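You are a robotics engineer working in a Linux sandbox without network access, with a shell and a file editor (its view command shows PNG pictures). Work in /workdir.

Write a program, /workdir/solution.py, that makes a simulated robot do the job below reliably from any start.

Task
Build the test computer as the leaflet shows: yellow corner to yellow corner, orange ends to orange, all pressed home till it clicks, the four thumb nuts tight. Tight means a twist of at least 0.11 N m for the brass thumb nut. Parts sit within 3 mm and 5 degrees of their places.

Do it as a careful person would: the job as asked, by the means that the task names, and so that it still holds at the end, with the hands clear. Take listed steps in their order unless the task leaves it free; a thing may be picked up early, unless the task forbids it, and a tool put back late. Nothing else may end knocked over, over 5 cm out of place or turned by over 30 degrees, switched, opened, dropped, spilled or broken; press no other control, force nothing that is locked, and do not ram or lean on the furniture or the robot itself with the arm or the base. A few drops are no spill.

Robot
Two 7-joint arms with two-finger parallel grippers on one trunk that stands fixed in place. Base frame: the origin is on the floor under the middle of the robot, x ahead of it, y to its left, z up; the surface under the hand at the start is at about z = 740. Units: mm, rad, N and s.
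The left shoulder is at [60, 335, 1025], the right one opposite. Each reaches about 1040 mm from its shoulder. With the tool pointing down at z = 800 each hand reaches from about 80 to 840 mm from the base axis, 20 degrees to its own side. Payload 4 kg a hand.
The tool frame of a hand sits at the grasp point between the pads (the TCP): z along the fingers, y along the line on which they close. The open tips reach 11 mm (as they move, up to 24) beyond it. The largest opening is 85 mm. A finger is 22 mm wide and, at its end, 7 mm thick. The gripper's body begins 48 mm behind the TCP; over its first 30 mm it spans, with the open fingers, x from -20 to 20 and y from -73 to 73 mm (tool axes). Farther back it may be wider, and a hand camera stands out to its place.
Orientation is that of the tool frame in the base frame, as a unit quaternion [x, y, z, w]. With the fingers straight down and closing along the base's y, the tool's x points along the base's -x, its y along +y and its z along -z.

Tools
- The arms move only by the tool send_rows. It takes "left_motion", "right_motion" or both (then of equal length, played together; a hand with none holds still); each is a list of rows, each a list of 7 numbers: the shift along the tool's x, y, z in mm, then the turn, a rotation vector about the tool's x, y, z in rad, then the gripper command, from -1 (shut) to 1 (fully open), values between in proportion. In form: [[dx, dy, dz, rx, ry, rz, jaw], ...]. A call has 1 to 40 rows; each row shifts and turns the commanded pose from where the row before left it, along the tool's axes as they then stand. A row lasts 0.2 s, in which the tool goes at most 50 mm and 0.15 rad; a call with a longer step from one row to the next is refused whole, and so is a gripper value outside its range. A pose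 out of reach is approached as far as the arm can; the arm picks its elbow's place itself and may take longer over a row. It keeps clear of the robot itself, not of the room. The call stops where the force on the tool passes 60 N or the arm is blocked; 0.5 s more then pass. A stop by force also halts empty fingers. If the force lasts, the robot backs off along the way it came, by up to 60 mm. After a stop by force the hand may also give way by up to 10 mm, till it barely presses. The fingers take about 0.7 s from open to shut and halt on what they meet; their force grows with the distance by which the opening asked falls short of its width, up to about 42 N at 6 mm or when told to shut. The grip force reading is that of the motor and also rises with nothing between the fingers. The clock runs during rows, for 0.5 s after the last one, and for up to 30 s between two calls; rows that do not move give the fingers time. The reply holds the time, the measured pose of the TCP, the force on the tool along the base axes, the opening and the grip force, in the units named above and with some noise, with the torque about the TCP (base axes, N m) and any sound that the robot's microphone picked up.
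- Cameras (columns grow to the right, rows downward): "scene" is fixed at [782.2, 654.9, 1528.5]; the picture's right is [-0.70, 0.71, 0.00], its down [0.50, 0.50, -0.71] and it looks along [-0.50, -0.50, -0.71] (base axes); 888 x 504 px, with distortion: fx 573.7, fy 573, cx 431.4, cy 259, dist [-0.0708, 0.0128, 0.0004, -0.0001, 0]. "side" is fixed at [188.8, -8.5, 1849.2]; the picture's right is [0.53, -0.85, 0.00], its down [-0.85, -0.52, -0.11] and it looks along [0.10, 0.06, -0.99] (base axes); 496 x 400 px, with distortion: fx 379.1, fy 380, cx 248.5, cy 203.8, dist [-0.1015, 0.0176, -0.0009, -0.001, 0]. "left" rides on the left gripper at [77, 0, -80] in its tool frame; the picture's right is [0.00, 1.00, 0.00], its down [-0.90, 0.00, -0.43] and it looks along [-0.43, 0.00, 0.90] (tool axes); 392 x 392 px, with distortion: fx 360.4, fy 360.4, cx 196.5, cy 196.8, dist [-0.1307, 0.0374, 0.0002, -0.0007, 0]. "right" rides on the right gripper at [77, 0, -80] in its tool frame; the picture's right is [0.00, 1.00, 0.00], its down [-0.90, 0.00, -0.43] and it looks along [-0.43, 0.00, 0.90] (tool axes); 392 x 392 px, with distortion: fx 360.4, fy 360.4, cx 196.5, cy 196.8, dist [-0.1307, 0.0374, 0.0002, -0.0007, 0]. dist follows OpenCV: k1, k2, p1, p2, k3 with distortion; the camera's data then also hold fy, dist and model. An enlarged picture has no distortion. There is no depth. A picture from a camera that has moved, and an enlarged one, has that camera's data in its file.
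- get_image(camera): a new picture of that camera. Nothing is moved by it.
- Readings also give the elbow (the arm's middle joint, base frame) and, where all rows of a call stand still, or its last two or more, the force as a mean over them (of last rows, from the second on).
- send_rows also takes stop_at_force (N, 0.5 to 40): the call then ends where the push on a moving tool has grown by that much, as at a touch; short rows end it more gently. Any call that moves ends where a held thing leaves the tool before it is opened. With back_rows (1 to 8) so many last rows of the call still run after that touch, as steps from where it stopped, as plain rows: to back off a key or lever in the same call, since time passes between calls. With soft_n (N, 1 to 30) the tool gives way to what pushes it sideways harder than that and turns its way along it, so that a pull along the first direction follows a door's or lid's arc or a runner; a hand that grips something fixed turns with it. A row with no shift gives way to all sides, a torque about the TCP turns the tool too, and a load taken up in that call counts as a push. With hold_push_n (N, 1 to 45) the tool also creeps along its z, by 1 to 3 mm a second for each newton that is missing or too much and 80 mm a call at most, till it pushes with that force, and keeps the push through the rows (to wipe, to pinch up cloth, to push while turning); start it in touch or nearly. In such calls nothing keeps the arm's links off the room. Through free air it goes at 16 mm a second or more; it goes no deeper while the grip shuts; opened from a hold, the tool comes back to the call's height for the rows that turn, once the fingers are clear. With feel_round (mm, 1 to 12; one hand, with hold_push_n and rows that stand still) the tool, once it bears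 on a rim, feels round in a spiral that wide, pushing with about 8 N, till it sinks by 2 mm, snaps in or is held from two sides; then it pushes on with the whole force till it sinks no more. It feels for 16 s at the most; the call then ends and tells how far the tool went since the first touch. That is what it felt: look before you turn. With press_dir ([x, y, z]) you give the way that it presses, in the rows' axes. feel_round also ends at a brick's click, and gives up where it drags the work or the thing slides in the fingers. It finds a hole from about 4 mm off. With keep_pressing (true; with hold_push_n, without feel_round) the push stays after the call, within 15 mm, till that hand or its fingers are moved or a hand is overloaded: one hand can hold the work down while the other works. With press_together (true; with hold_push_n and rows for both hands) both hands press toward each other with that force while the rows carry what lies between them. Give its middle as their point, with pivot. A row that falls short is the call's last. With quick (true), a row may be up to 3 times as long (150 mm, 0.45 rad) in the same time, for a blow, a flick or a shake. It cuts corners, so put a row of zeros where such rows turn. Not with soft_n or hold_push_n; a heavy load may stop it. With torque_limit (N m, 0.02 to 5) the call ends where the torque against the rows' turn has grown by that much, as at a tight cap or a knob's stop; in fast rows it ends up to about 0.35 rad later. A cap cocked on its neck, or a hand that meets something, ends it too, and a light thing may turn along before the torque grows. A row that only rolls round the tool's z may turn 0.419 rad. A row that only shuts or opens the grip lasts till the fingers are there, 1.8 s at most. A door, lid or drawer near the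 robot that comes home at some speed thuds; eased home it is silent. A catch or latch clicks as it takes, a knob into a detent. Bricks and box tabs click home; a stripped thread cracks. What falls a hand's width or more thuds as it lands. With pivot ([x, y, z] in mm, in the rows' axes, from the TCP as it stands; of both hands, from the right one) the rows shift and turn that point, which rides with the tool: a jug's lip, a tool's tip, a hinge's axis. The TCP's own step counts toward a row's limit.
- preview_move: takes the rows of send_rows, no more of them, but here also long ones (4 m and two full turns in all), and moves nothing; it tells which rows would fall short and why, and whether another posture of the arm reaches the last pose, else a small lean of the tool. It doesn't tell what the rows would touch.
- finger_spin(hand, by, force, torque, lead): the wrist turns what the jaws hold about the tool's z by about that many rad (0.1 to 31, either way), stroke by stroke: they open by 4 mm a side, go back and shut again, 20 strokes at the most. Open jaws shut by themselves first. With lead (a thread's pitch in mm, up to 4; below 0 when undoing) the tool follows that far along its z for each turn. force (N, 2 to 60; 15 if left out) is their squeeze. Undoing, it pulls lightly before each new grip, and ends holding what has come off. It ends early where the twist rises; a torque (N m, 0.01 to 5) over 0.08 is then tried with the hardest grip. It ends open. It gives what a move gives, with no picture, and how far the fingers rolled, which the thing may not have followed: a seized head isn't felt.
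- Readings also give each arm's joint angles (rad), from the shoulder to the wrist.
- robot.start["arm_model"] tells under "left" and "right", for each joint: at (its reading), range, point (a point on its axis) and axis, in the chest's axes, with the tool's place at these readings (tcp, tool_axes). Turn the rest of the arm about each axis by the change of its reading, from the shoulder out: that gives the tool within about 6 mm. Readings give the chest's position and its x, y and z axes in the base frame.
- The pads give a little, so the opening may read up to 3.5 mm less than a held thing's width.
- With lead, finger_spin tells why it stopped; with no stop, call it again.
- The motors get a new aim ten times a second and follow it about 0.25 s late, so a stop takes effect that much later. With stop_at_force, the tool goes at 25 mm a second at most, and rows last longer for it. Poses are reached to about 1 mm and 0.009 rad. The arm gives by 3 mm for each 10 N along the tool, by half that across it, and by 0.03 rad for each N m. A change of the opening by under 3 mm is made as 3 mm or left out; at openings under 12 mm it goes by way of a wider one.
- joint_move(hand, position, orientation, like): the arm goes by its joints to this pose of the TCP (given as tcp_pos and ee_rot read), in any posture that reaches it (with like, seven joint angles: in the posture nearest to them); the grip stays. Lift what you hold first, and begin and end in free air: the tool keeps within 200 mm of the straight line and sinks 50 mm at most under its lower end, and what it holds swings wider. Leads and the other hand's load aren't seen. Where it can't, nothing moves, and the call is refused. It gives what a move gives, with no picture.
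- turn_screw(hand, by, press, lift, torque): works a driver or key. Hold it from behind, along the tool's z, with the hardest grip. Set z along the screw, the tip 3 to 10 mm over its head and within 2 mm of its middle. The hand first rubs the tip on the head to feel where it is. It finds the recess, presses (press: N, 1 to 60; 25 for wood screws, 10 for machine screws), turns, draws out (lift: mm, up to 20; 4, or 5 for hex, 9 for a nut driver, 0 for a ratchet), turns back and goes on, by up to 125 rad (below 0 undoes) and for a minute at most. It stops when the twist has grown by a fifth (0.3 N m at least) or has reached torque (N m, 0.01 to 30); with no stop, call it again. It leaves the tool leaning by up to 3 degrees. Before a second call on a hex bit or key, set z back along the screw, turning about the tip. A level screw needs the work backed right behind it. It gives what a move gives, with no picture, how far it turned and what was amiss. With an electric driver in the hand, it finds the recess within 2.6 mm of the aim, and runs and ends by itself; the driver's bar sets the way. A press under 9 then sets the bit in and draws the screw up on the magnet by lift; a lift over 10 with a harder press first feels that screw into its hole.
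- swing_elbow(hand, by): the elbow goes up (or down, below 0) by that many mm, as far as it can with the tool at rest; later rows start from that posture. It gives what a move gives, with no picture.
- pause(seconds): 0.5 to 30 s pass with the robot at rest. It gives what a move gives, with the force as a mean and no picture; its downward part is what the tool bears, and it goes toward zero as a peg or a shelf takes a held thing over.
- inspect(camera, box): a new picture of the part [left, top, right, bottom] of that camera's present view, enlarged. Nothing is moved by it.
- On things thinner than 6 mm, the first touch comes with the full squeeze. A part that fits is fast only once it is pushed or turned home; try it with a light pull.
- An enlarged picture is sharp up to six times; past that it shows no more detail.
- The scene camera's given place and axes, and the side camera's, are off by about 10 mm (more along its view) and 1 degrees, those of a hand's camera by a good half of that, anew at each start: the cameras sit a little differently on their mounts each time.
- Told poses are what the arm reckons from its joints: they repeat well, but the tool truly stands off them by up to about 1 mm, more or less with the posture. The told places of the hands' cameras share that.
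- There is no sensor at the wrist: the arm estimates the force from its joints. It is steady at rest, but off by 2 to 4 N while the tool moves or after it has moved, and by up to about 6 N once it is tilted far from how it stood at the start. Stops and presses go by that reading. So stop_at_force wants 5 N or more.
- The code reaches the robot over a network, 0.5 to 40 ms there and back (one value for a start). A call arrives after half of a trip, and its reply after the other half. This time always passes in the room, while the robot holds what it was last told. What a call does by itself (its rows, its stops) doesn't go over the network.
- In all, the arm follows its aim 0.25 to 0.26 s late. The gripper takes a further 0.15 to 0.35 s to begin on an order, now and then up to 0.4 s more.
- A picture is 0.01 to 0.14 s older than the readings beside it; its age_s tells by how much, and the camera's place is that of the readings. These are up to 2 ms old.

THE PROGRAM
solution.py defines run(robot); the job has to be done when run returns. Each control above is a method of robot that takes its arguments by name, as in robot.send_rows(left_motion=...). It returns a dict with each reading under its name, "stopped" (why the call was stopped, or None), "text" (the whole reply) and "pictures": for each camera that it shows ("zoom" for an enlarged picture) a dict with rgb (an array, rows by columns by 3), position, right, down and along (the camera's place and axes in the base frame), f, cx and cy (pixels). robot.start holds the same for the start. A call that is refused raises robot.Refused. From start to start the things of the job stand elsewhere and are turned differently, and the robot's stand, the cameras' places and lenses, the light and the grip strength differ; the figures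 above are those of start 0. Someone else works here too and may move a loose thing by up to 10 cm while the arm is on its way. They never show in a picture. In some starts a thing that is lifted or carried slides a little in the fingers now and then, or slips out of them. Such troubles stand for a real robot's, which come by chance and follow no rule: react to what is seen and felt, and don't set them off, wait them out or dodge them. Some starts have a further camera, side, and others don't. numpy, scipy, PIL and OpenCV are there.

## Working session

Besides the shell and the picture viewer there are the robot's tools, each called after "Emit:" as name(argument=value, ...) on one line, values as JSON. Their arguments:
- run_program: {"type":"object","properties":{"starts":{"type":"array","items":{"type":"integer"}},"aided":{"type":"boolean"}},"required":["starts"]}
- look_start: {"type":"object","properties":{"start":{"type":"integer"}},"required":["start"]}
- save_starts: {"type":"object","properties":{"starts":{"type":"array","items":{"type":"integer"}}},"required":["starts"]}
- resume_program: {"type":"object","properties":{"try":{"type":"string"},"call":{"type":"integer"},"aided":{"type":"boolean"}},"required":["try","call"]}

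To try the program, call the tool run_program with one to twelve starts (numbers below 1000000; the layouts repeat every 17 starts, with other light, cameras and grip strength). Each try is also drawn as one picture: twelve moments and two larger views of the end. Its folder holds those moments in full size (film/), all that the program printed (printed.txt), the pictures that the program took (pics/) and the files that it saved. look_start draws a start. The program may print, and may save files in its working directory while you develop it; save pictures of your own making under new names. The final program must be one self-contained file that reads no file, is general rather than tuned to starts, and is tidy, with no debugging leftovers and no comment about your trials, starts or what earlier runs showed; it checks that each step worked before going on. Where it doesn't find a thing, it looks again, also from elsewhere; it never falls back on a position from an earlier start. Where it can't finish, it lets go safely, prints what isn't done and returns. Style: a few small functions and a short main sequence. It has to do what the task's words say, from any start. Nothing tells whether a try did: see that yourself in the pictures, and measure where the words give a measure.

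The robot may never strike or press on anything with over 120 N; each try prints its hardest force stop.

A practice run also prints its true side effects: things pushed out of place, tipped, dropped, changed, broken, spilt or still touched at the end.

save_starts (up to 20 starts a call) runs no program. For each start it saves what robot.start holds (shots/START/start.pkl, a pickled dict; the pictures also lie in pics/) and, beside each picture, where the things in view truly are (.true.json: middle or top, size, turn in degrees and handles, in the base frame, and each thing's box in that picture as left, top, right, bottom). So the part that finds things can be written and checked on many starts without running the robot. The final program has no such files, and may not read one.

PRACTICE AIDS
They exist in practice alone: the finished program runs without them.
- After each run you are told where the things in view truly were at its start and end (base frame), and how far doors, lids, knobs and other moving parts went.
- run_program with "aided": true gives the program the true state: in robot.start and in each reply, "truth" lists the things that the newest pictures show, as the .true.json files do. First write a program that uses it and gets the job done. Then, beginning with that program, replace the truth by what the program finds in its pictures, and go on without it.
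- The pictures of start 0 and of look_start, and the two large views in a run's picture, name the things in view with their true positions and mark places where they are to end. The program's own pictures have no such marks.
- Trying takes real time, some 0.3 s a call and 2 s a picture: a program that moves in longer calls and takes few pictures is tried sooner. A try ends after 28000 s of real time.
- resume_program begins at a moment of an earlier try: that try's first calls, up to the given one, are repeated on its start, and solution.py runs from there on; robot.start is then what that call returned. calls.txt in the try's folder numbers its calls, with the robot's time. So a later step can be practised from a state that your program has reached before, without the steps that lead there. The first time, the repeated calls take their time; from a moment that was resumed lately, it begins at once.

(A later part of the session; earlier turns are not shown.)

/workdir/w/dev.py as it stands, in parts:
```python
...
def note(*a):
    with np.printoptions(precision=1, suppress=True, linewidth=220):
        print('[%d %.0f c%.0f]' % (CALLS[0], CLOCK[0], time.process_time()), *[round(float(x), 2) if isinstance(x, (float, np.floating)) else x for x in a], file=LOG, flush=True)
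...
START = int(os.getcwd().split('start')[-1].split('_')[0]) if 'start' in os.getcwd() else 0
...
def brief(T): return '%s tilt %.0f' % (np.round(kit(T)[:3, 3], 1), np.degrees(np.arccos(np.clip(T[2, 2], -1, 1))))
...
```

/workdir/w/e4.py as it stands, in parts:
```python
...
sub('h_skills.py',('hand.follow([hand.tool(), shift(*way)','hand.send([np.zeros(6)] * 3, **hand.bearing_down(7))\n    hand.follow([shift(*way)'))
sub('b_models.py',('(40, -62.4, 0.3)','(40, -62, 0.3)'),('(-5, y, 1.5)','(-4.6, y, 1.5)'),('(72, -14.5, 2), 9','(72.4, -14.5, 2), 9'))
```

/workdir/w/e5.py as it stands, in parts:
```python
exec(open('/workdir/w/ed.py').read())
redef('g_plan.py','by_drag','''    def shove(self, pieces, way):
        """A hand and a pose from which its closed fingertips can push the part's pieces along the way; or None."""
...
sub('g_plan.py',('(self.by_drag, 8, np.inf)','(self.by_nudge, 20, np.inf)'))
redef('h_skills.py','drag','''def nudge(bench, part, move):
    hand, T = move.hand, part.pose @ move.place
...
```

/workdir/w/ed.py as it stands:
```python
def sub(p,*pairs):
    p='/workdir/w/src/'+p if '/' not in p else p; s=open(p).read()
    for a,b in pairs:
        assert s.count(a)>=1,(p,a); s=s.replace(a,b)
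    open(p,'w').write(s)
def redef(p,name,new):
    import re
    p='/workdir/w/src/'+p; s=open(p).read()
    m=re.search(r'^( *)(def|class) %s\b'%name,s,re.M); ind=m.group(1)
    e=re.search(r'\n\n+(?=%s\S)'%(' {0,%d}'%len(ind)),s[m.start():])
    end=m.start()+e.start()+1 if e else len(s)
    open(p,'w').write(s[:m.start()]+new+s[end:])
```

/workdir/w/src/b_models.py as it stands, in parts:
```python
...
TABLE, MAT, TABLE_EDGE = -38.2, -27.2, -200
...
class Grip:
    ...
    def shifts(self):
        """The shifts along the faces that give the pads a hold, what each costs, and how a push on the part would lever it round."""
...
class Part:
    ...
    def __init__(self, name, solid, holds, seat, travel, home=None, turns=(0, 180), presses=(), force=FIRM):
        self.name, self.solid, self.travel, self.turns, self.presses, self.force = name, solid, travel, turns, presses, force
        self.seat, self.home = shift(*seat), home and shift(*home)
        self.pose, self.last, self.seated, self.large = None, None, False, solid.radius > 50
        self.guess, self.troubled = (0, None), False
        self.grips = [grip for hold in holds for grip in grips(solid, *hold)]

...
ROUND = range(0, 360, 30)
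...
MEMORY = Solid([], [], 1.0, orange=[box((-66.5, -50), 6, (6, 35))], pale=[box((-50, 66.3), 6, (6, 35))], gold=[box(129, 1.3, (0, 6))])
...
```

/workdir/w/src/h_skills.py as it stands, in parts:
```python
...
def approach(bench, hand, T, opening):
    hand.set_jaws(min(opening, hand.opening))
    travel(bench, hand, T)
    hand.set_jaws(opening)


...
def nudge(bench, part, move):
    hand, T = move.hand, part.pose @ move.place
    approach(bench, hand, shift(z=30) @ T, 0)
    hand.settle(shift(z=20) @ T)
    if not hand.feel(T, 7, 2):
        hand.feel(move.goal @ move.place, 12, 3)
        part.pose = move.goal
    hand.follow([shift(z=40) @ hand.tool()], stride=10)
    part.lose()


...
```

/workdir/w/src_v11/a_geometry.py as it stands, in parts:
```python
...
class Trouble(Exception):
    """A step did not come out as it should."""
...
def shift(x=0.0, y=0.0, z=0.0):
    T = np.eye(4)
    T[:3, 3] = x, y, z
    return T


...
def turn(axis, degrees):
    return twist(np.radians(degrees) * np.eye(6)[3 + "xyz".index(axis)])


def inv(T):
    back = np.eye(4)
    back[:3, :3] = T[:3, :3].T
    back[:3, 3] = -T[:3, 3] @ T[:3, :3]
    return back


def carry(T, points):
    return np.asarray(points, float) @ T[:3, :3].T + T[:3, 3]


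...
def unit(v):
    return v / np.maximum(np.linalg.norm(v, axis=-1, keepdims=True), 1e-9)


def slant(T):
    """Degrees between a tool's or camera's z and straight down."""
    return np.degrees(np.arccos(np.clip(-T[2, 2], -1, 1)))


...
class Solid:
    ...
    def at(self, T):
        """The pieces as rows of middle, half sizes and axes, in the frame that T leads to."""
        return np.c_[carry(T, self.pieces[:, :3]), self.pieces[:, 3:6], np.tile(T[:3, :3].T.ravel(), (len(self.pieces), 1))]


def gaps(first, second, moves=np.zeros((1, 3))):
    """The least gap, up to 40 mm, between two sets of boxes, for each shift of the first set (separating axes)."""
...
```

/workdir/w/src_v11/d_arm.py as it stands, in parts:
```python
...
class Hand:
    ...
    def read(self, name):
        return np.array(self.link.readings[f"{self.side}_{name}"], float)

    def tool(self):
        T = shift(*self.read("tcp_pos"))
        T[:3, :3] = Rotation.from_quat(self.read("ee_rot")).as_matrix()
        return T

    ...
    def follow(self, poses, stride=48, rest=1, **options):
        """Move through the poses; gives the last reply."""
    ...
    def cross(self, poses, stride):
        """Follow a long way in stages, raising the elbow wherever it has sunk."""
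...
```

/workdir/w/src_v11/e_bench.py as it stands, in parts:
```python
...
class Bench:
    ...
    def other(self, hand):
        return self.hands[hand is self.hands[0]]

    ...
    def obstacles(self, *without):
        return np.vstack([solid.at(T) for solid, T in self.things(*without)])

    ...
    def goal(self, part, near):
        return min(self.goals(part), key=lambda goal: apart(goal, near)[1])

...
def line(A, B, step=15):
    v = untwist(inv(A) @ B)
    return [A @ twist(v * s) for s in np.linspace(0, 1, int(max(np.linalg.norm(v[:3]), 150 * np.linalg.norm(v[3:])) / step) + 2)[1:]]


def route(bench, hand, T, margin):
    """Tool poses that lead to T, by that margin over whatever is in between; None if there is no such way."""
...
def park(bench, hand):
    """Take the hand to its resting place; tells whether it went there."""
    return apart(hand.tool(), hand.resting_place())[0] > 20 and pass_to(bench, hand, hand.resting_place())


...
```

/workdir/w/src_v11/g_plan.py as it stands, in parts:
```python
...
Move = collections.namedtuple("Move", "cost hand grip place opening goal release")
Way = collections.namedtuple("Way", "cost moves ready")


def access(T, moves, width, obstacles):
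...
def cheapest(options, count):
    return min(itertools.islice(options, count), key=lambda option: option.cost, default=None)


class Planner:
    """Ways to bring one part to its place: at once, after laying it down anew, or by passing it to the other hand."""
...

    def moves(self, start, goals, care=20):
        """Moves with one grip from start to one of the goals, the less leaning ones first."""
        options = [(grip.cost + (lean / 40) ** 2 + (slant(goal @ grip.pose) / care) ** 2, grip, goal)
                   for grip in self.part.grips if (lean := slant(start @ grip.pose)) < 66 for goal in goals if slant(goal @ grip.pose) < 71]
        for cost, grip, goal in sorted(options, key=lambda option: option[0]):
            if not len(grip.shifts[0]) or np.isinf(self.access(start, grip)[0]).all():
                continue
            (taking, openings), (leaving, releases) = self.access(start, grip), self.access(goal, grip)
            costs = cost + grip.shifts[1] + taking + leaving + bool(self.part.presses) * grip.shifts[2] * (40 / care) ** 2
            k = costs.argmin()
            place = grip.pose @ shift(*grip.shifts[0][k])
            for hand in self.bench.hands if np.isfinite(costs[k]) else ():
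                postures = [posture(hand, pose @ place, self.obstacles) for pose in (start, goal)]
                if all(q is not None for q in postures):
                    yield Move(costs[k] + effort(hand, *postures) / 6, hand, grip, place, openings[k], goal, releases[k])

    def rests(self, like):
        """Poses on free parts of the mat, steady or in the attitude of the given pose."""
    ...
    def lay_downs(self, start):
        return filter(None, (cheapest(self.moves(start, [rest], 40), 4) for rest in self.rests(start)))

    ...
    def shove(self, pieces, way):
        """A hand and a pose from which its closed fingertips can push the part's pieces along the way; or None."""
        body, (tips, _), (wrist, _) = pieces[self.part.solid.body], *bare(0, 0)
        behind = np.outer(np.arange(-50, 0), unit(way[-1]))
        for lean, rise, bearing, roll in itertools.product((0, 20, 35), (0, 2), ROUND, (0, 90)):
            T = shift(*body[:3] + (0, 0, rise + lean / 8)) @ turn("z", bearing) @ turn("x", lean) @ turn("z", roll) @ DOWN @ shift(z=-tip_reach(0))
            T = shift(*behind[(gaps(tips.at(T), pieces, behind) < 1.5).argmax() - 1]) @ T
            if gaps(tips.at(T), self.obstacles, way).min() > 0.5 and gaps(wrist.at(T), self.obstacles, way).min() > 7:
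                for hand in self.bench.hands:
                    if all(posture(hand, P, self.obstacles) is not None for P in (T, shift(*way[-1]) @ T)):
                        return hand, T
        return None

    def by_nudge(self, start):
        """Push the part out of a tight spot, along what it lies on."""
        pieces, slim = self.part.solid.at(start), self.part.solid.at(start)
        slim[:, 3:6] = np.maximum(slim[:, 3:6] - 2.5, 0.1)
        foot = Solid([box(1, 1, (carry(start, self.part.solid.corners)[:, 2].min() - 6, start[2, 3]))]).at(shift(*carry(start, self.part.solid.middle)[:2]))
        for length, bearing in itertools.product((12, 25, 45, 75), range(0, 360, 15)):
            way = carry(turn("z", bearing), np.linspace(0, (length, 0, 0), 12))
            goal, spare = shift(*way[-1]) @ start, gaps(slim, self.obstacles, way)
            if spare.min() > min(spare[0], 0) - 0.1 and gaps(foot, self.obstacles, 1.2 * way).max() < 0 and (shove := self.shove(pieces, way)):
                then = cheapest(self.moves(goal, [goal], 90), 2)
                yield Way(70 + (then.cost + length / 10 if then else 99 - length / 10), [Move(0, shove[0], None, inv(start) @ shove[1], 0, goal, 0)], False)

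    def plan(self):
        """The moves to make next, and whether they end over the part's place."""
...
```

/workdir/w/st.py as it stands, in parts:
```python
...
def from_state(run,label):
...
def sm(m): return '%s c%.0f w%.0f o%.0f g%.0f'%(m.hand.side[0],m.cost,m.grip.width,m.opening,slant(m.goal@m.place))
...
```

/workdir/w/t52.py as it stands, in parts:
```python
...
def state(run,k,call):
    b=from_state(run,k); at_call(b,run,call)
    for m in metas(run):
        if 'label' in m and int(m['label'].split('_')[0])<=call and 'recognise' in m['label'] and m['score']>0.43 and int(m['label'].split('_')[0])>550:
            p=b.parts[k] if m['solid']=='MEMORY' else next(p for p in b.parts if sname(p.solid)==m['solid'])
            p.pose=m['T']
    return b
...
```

```bash
cd /workdir; cat > /tmp/e.py <<'EOF'
exec(open('/workdir/w/ed.py').read())
sub('g_plan.py',
('''        behind = np.outer(np.arange(-50, 0), unit(way[-1]))
        for lean, rise, bearing, roll in itertools.product((0, 20, 35), (0, 2), ROUND, (0, 90)):
''','''        behind = np.outer(np.arange(-30 - 1.3 * self.part.solid.radius, 0), unit(way[-1]))
        for lean, rise, bearing, roll in itertools.product((0, 20, 35), (-1.5, 0, 2), ROUND, (0, 90)):
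'''),
('''        pieces, slim = self.part.solid.at(start), self.part.solid.at(start)
        slim[:, 3:6] = np.maximum(slim[:, 3:6] - 2.5, 0.1)
''','''        pieces, slim = self.part.solid.at(start), self.part.solid.at(shift(z=2.5) @ start)
        slim[:, 3:6] = np.maximum(slim[:, 3:6] - 1.5, 0.1)
'''),
('''                yield Way(70 + (then.cost + length / 10 if then else 99 - length / 10), [Move(0, shove[0], None, inv(start) @ shove[1], 0, goal, 0)], False)
''','''                cost = 70 + (then.cost + length / 10 if then else 99 - length / 10) + 30 * sum(unit(way[-1]) @ old > 0.8 for old in self.part.pushes)
                yield Way(cost, [Move(0, shove[0], None, inv(start) @ shove[1], 0, goal, 0)], False)
'''),
('''            costs = cost + grip.shifts[1] + taking + leaving + bool(self.part.presses) * grip.shifts[2] * (40 / care) ** 2
''','''            levers = bool(self.part.presses) * grip.shifts[2] * (40 / care) ** 2
            costs = cost + grip.shifts[1] + taking + leaving + (levers if care == SEATING else np.minimum(levers, 20))
'''),
('def moves(self, start, goals, care=20):','def moves(self, start, goals, care=SEATING):'),
('''Way = collections.namedtuple("Way", "cost moves ready")
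''','''Way = collections.namedtuple("Way", "cost moves ready")
SEATING = 20  # the lean of the tool, in degrees, that counts as one unit of cost where a part is pressed in
'''))
sub('b_models.py',('self.guess, self.troubled = (0, None), False','self.guess, self.troubled, self.pushes = (0, None), False, []'))
sub('h_skills.py',('''    hand, T = move.hand, part.pose @ move.place
    approach(bench, hand, shift(z=30) @ T, 0)
''','''    hand, T = move.hand, part.pose @ move.place
    part.pushes.append(unit((move.goal - part.pose)[:3, 3]))
    approach(bench, hand, shift(z=30) @ T, 0)
'''))
EOF
python3 /tmp/e.py; grep -l "by_nudge\|steady_attitudes" w/t*.py; sed -n 1,177p w/src/a_geometry.py | sed -n '60,177p'
```

```text
w/t16.py
w/t45.py
w/t52.py
def slant(T):
    """Degrees between a tool's or camera's z and straight down."""
    return np.degrees(np.arccos(np.clip(-T[2, 2], -1, 1)))


SAME, DOWN = np.eye(4), turn("y", 180)


# ---------------------------------------------------------------- solids made of boxes and upright rods

def box(x, y, z):
    """A box; each extent is a (from, to) pair, or a width centred on zero."""
    lo, hi = np.array([e if isinstance(e, tuple) else (-e / 2, e / 2) for e in (x, y, z)], float).T
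    return np.r_[(lo + hi) / 2, np.abs(hi - lo) / 2, 0]


def block(x, y, dx, dy, z):
    return box((x - dx / 2, x + dx / 2), (y - dy / 2, y + dy / 2), z)


def rod(x, y, diameter, z):
    return np.r_[block(x, y, diameter, diameter, z)[:6], 1]


CORNERS = np.array(list(itertools.product((-1, 1), repeat=3)), float)


class Solid:
    """Pieces fill space and may be listed under their colour, where flat ones are only paint; marks only add edges."""

    def __init__(self, pieces=(), marks=(), spacing=1.0, **painted):
        self.pieces = np.array([piece for piece in itertools.chain(pieces, *painted.values()) if piece[3:6].all()])
        self.drawn, self.spacing, self.painted = np.array([*self.pieces, *marks]), spacing, painted
        self.corners = (self.pieces[:, None, :3] + CORNERS * self.pieces[:, None, 3:6]).reshape(-1, 3)
        self.middle = (self.corners.min(0) + self.corners.max(0)) / 2
        self.radius = np.linalg.norm(self.corners - self.middle, axis=1).max()
        self.body = self.pieces[:, 3:6].prod(1).argmax()

    def edges(self):
        """Rows of piece number, place in the piece (-1..1), direction, and side for a rod's flank."""
        rows = []
        for k, piece in enumerate(self.drawn):
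            half = piece[3:6]
            ends = [(-1, 1) if h else (1,) for h in half]
            if piece[6]:
                rim = np.pi * self.spread(np.pi * half[0])
                rows += [(k, np.cos(a), np.sin(a), z, -np.sin(a), np.cos(a), 0, 0) for z in ends[2] for a in rim]
                rows += [(k, 0, 0, z, 0, 0, 1, side) for side in (-1, 1) for z in self.spread(half[2])]
                continue
            for axis in range(3):
                places = itertools.product(*[self.spread(half[i]) if i == axis else ends[i] for i in range(3)])
                rows += [(k, *place, *np.eye(3)[axis], 0) for place in places]
        return np.array(rows)

    def patches(self):
        """Points spread over the painted faces, as many for each colour, and the names of their colours."""
        chance, points = np.random.default_rng(0), []
        for pieces in map(np.array, self.painted.values()):
            areas = (pieces[:, [4, 5, 3]] * pieces[:, [5, 3, 4]]).ravel()
            for face in chance.choice(len(areas), 150, p=areas / areas.sum()):
                piece, place = pieces[face // 3], chance.uniform(-0.75, 0.75, 3)
                if piece[6] and face % 3 < 2:
                    place[:2] = unit(place[:2])
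                else:
                    place[face % 3] = np.sign(place[face % 3])
                points.append(piece[:3] + piece[3:6] * place)
        return np.reshape(points, (-1, 3)), np.repeat(list(self.painted), 150)

    def paint(self, colour):
        """Points on the faces of that colour, or with no colour the corners."""
        return self.patches[0][self.patches[1] == colour] if colour else self.corners

    def spread(self, half):
        n = round(2 * half / self.spacing)
        return (np.arange(n) + 0.5) * 2 / max(n, 1) - 1

    def edge_points(self, rows, eye):
        """Where these edge rows lie as seen from the eye, or from each of several eyes."""
        piece = self.drawn[rows[:, 0].astype(int)]
        way = eye[..., None, :2] - piece[:, :2]
        flank = np.arccos(np.minimum(1, piece[:, 3] / (np.linalg.norm(way, axis=-1) + 1e-6)))
        a = np.arctan2(way[..., 1], way[..., 0]) + rows[:, 7] * flank
        return piece[:, :3] + piece[:, 3:6] * (rows[:, 1:4] + np.stack([np.cos(a), np.sin(a), 0 * a], -1) * np.abs(rows[:, 7:]))

    def hides(self, points, eye, grow=-0.03):
        """Which points have a piece between them and the eye."""
        points, way = (np.moveaxis(a, -1, 0).astype(np.float32) for a in (points, eye - points + 1e-5))
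        hidden = np.zeros(points.shape[1:], bool)
        for piece in self.pieces.astype(np.float32):
            start, half = [p - c for p, c in zip(points, piece)], piece[3:6] + np.float32(grow)
            spans = [(-s / w, h / np.abs(w)) for s, w, h in zip(start, way, half)]
            if piece[6]:
                a = way[0] ** 2 + way[1] ** 2
                square = half[0] ** 2 * a - (start[0] * way[1] - start[1] * way[0]) ** 2
                spans[:2] = [(-(start[0] * way[0] + start[1] * way[1]) / a, np.sign(square) * np.sqrt(np.abs(square)) / a)]
            enter = functools.reduce(np.maximum, [mid - reach for mid, reach in spans], 0)
            hidden |= enter < functools.reduce(np.minimum, [mid + reach for mid, reach in spans], 1)
        return hidden

    def at(self, T):
        """The pieces as rows of middle, half sizes and axes, in the frame that T leads to."""
        return np.c_[carry(T, self.pieces[:, :3]), self.pieces[:, 3:6], np.tile(T[:3, :3].T.ravel(), (len(self.pieces), 1))]


def gaps(first, second, moves=np.zeros((1, 3))):
    """The least gap, up to 40 mm, between two sets of boxes, for each shift of the first set (separating axes)."""
    between = second[None, :, :3] - first[:, None, :3] - moves.mean(0)
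    moves = moves - moves.mean(0)
    size = np.linalg.norm(first[:, 3:6], axis=1)[:, None] + np.linalg.norm(second[:, 3:6], axis=1)
    i, j = np.nonzero(np.linalg.norm(between, axis=2) - size < 40 + np.abs(moves).max())
    A, B = first[i, 6:].reshape(-1, 3, 3), second[j, 6:].reshape(-1, 3, 3)
    axes = unit(np.concatenate([A, B, np.cross(A[:, :, None], B[:, None] + 1e-5).reshape(-1, 9, 3)], axis=1))
    spans = np.abs(axes @ A.transpose(0, 2, 1)) @ first[i, 3:6, None] + np.abs(axes @ B.transpose(0, 2, 1)) @ second[j, 3:6, None]
    along, sway = axes @ between[i, j, :, None], np.abs(axes) @ np.abs(moves).max(0)[:, None]
    near = (np.abs(along) - spans - sway).max(axis=(1, 2), initial=-np.inf) <= (np.abs(along) - spans + sway).max(axis=1).min(initial=40)
    return (np.abs(along[near] - axes[near] @ moves.T) - spans[near]).max(axis=1).min(axis=0, initial=40)
```

```bash
cd /workdir; python3 w/t52.py 2>&1 | grep -E "^038|nudges" | sed 's/np.float64//g'; cat > w/t54.py <<'EOF'
__name__='x'; exec(open('/workdir/w/t52.py').read())
rng=np.random.default_rng(int(sys.argv[1])); runs=['037_start1037','037_start1041','037_start1046','037_start1047','037_start1049']
B={r:from_state(r,11) for r in runs}; res=collections.Counter()
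for n in range(int(sys.argv[2])):
    r=runs[n%5]; b=B[r]; part=b.parts[11]; part.pose=None; obs=b.obstacles(part)
    while True:
        mid=b.frame@np.r_[rng.uniform(-30,130),rng.uniform(-430,-140),MAT,1]
        T=shift(*mid[:3])@turn('z',rng.normal(0,25)+180*rng.integers(2))@turn('y',rng.normal(0,3))@turn('x',rng.choice([-1,1])*rng.choice([90,rng.uniform(20,90)]))@shift(*-MEMORY.middle)
        zs=np.arange(0,45,0.5); g=gaps(MEMORY.at(T),obs,np.outer(zs,(0,0,1)))
        if (g<0).all(): continue
        k=len(zs)-1-(g[::-1]<0).argmax()
        if g[-1]<0 or zs[k]>26: continue
        T=shift(z=zs[k]+1.2)@T
        # keep poses that cannot roll down freely
        m=shift(*carry(T,MEMORY.middle))
        if all(gaps(MEMORY.at(shift(z=-1.5)@m@T[:3,:3].tolist().__class__ and shift(z=-2.0)@T@shift(*MEMORY.middle)@turn(a,d)@shift(*-MEMORY.middle)) if 0 else MEMORY.at(shift(z=-2.0)@T@shift(*MEMORY.middle)@turn(a,d)@shift(*-MEMORY.middle)),obs)[0]<0 for a,dd in (('x',12),('y',3),('z',3)) for d in (dd,-dd)): break
    part.pose=T; t=time.time(); part.pushes=[]
    try:
        moves,ready=Planner(b,part).plan(); m=moves[0]
        if m.grip is None:
            then=cheapest(Planner(b,part).moves(m.goal,[m.goal],90),2); kind='nudge' if then else 'blind nudge'; d='%s'%np.round((m.goal-T)[:2,3])
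        else: kind='grip'; d=sm(m)
    except Trouble: kind,d='NONE',''
    res[kind]+=1; K=inv(b.frame)@T
    print(r[-4:],np.round(carry(K,MEMORY.middle)),'yaw %.0f tilt %.0f'%(np.degrees(np.arctan2(K[1,0],K[0,0])),180-slant(K)),kind,d,'%.0fs'%(time.time()-t),flush=True)
print(res)
EOF
(timeout 500 python3 w/t54.py 1 25 > /tmp/m1.txt 2>&1 &) ; timeout 500 python3 w/t54.py 2 25 > /tmp/m2.txt 2>&1; sleep 20; cat /tmp/m1.txt /tmp/m2.txt
```

```text
038_start3064 624
  nudges [(87, (-25.0), (0.0)), (166, (25.0), (0.0)), (168, (12.0), (0.0)), (168, (12.0), (3.0)), (168, (-10.0), (6.0)), (168, (-12.0), (3.0)), (168, (-12.0), (0.0))] 7 4
038_start3064 717
  nudges [(85, (45.0), (0.0)), (86, (25.0), (0.0)), (168, (12.0), (0.0)), (168, (12.0), (3.0)), (168, (-12.0), (3.0)), (168, (-12.0), (0.0))] 6 6
038_start3069 702
  nudges [(168, (12.0), (0.0)), (168, (12.0), (-3.0))] 2 4
038_start3069 742
  nudges [(166, (25.0), (0.0)), (168, (12.0), (0.0)), (168, (12.0), (3.0)), (168, (-12.0), (3.0)), (168, (12.0), (-3.0))] 5 2
038_start3069 989
  nudges [(162, (-75.0), (0.0)), (164, (45.0), (0.0)), (164, (-45.0), (0.0)), (166, (25.0), (0.0)), (166, (-25.0), (0.0)), (168, (12.0), (0.0)), (168, (12.0), (3.0)), (168, (-12.0), (3.0))] 9 3
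1037 [  57. -350.   -9.] yaw 5 tilt 90 grip r c3 w35 o49 g57 10s
1041 [  -2. -374.   -8.] yaw 13 tilt 87 grip r c4 w35 o49 g40 7s
1046 [ 119. -151.  -14.] yaw -174 tilt 59 nudge [25.  0.] 11s
1047 [   4. -160.   -8.] yaw 23 tilt 90 grip r c5 w35 o49 g45 5s
1049 [  78. -369.  -12.] yaw -4 tilt 61 blind nudge [-24.   6.] 6s
1037 [  80. -305.  -10.] yaw 27 tilt 90 grip r c4 w35 o49 g37 7s
1041 [  30. -351.   -8.] yaw -16 tilt 90 grip r c6 w35 o49 g35 4s
1046 [  60. -367.   -9.] yaw -14 tilt 90 grip r c12 w35 o49 g46 2s
1047 [ 126. -421.  -16.] yaw 10 tilt 58 blind nudge [43. 12.] 5s
1049 [  50. -150.  -10.] yaw -172 tilt 90 grip r c9 w35 o44 g10 7s
1037 [  50. -295.  -11.] yaw 16 tilt 90 grip r c5 w35 o49 g48 5s
1041 [  49. -379.   -9.] yaw 179 tilt 90 grip r c6 w35 o49 g0 9s
1046 [  25. -334.   -7.] yaw 154 tilt 90 grip r c4 w35 o49 g68 4s
1047 [  69. -367.   -8.] yaw 8 tilt 90 grip r c15 w35 o44 g43 2s
1049 [ -17. -347.   -9.] yaw 15 tilt 90 grip r c4 w35 o49 g1 26s
1037 [  82. -349.   -9.] yaw 31 tilt 90 grip r c9 w35 o44 g22 9s
1041 [  77. -152.  -10.] yaw 171 tilt 90 grip r c6 w35 o49 g57 3s
1046 [ -19. -354.   -9.] yaw -165 tilt 90 grip r c3 w35 o49 g55 7s
1047 [   9. -345.   -8.] yaw 12 tilt 90 grip r c3 w35 o49 g43 8s
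1049 [  -9. -360.   -9.] yaw -156 tilt 90 grip r c5 w35 o49 g0 29s
1037 [ -16. -164.   -7.] yaw -165 tilt 90 grip r c5 w35 o49 g45 7s
1041 [  56. -151.  -10.] yaw 175 tilt 90 grip l c8 w35 o49 g0 5s
1046 [  -5. -337.  -12.] yaw 5 tilt 47 grip r c33 w6 o20 g47 4s
1047 [ -19. -339.  -11.] yaw -1 tilt 50 grip r c19 w6 o15 g15 3s
1049 [ 107. -156.  -10.] yaw 160 tilt 90 grip r c5 w35 o49 g0 7s
Counter({'grip': 22, 'blind nudge': 2, 'nudge': 1})
1037 [  77. -307.  -11.] yaw 177 tilt 90 grip r c6 w35 o49 g61 5s
1041 [ -14. -299.   -7.] yaw 119 tilt 86 grip r c8 w35 o49 g54 7s
1046 [ -20. -369.   -9.] yaw -172 tilt 90 grip r c4 w35 o49 g42 8s
1047 [  49. -359.   -8.] yaw -166 tilt 90 nudge [-3. 12.] 15s
1049 [   4. -356.   -9.] yaw 170 tilt 90 grip r c4 w35 o49 g0 19s
1037 [ -27. -429.  -23.] yaw 175 tilt 90 grip r c6 w35 o49 g48 7s
1041 [  73. -147.  -10.] yaw 161 tilt 90 grip r c7 w35 o49 g51 2s
1046 [  -1. -336.   -8.] yaw 134 tilt 90 grip r c5 w35 o49 g50 7s
1047 [ -20. -370.   -9.] yaw -139 tilt 90 grip r c4 w35 o49 g41 9s
1049 [  98. -361.   -9.] yaw 157 tilt 90 grip r c6 w35 o44 g0 7s
1037 [  10. -296.   -8.] yaw 143 tilt 90 grip r c4 w35 o49 g57 8s
1041 [ -21. -347.   -8.] yaw 176 tilt 90 grip r c6 w35 o44 g32 10s
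1046 [  -0. -148.  -10.] yaw -163 tilt 90 grip r c8 w35 o44 g50 5s
1047 [  26. -347.   -8.] yaw -2 tilt 90 grip r c4 w35 o49 g35 6s
1049 [  59. -144.   -8.] yaw -179 tilt 90 grip r c8 w35 o49 g11 7s
1037 [ 100. -153.   -8.] yaw 4 tilt 90 grip r c4 w35 o49 g68 6s
1041 [ 111. -333.   -9.] yaw -124 tilt 90 grip r c5 w35 o49 g39 6s
1046 [  54. -362.   -7.] yaw 175 tilt 90 grip r c5 w35 o49 g48 4s
1047 [   6. -352.   -9.] yaw 157 tilt 90 grip r c4 w35 o49 g41 7s
1049 [ 112. -160.  -11.] yaw -7 tilt 90 nudge [ 12. -22.] 14s
1037 [  98. -148.   -8.] yaw 171 tilt 90 grip r c5 w35 o49 g48 4s
1041 [  63. -348.   -8.] yaw 29 tilt 86 grip r c13 w35 o40 g51 4s
1046 [  -3. -146.   -8.] yaw 5 tilt 90 grip r c6 w35 o44 g8 4s
1047 [  -9. -343.   -9.] yaw 174 tilt 81 grip r c5 w35 o49 g0 11s
1049 [ 130. -144.   -9.] yaw -163 tilt 65 grip r c6 w35 o49 g10 12s
Counter({'grip': 23, 'nudge': 2})
```

```bash
cd /workdir; grep -h "feel set_down" runs/03[5678]_*/log.txt | sed -E 's/.*short by \[ *[^ ]+ +[^ ]+ +([^] ]+) *\].*/\1/' | awk '{b=int($1/2)*2; h[b]++} END{for(k in h) print k, h[k]}' | sort -n; grep -A1 -E "feel set_down.*short by \[ *[^ ]+ +[^ ]+ +([5-9]|[1-9][0-9])\." runs/03[5678]_*/log.txt | grep release | cut -c6-130; cat > /tmp/t.py <<'EOF'
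__name__='x'; exec(open('/workdir/w/t52.py').read())
for run,call in (('038_start3069',702),('038_start3069',742),('038_start3064',624)):
    b=state(run,11,call); part=b.parts[11]; moves,ready=Planner(b,part).plan(); print(ready,[sm(m) if m.grip else np.round((m.goal-part.pose)[:2,3]) for m in moves])
EOF
python3 /tmp/t.py
```

```text
0 71
2 18
4 1
6 1
10 2
12 1
14 1
038_start3060/log.txt-[887 1385 c207]   release cooler fan [  80.2 -280.   -15.3] tilt 0 F [-1.1  0.8  0.5] w 24.7
038_start3063/log.txt-[403 587 c92]   release chipset heat sink [ -79.7 -376.3  -18. ] tilt 27 F [0.6 0.7 4.3] w 25.9
038_start3064/log.txt-[402 578 c123]   release socket frame [ -40.9 -156.5   15.5] tilt 110 F [0.2 0.  1.1] w 57.0
038_start3068/log.txt-[615 912 c91]   release cooler fan [  59.8 -220.5  -17.3] tilt 0 F [-1.5  0.5  2.2] w 80.0
038_start3069/log.txt-[397 574 c95]   release socket frame [ -82.8 -361.6   10.5] tilt 90 F [ 0.7  0.7 -0.1] w 56.8
False ['r c40 w6 o12 g49']
False [array([25.,  0.])]
False [array([-25.,   0.])]
```

```bash
cd /workdir; cat > /tmp/e.py <<'EOF'
exec(open('/workdir/w/ed.py').read())
redef('g_plan.py','lay_downs','''    def lay_downs(self, start):
        """The cheapest move to each rest; one that leaves the part on top of something else costs more."""
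        for rest in self.rests(start):
            if move := cheapest(self.moves(start, [rest], 40), 4):
                yield move._replace(cost=move.cost + 15 * (gaps(self.part.solid.at(rest), self.obstacles)[0] < 0))
''')
EOF
python3 /tmp/e.py; cat > w/drop3.py <<'EOF'
SKIP_TIGHT, ONLY, DROPS = True, (0, 11, 12), ('memory module',)
def dev_drop(bench, hand):
    part = hand.part; part.count = getattr(part, 'count', 0) + 1
    if part.count < 2: del part.dropped
    rng = np.random.default_rng(START * 100 + bench.parts.index(part) + 20 * part.count)
    T = shift(z=part.travel + 18) @ bench.goal(part, hand.move.goal) @ inv(hand.held)
    if not bench.other(hand).part: park(bench, bench.other(hand))
    way = route(bench, hand, T, 20) or route(bench, hand, T, 6)
    if not way: return note('  no route for drop')
    fine = [P for A, B in zip([hand.tool()] + way, way) for P in line(A, B, 40)]
    k = int(rng.integers(1, max(len(fine) * (0.55 if part.count == 1 else 0.9), 2)))
    hand.cross(fine[:k], 48)
    part.last, hand.part, hand.opening = fine[min(k + 1, len(fine) - 1)] @ hand.held, None, min(hand.move.grip.width + 14, 85)
    hand.follow(fine[k:k + 2], rest=5)
    note('  DEV DROP', part.name, brief(part.last), k, 'of', len(fine))
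    raise Trouble('dev drop')
EOF
w/build.sh 'WALL=45' w/drop3.py
```

```text
(no output)
```

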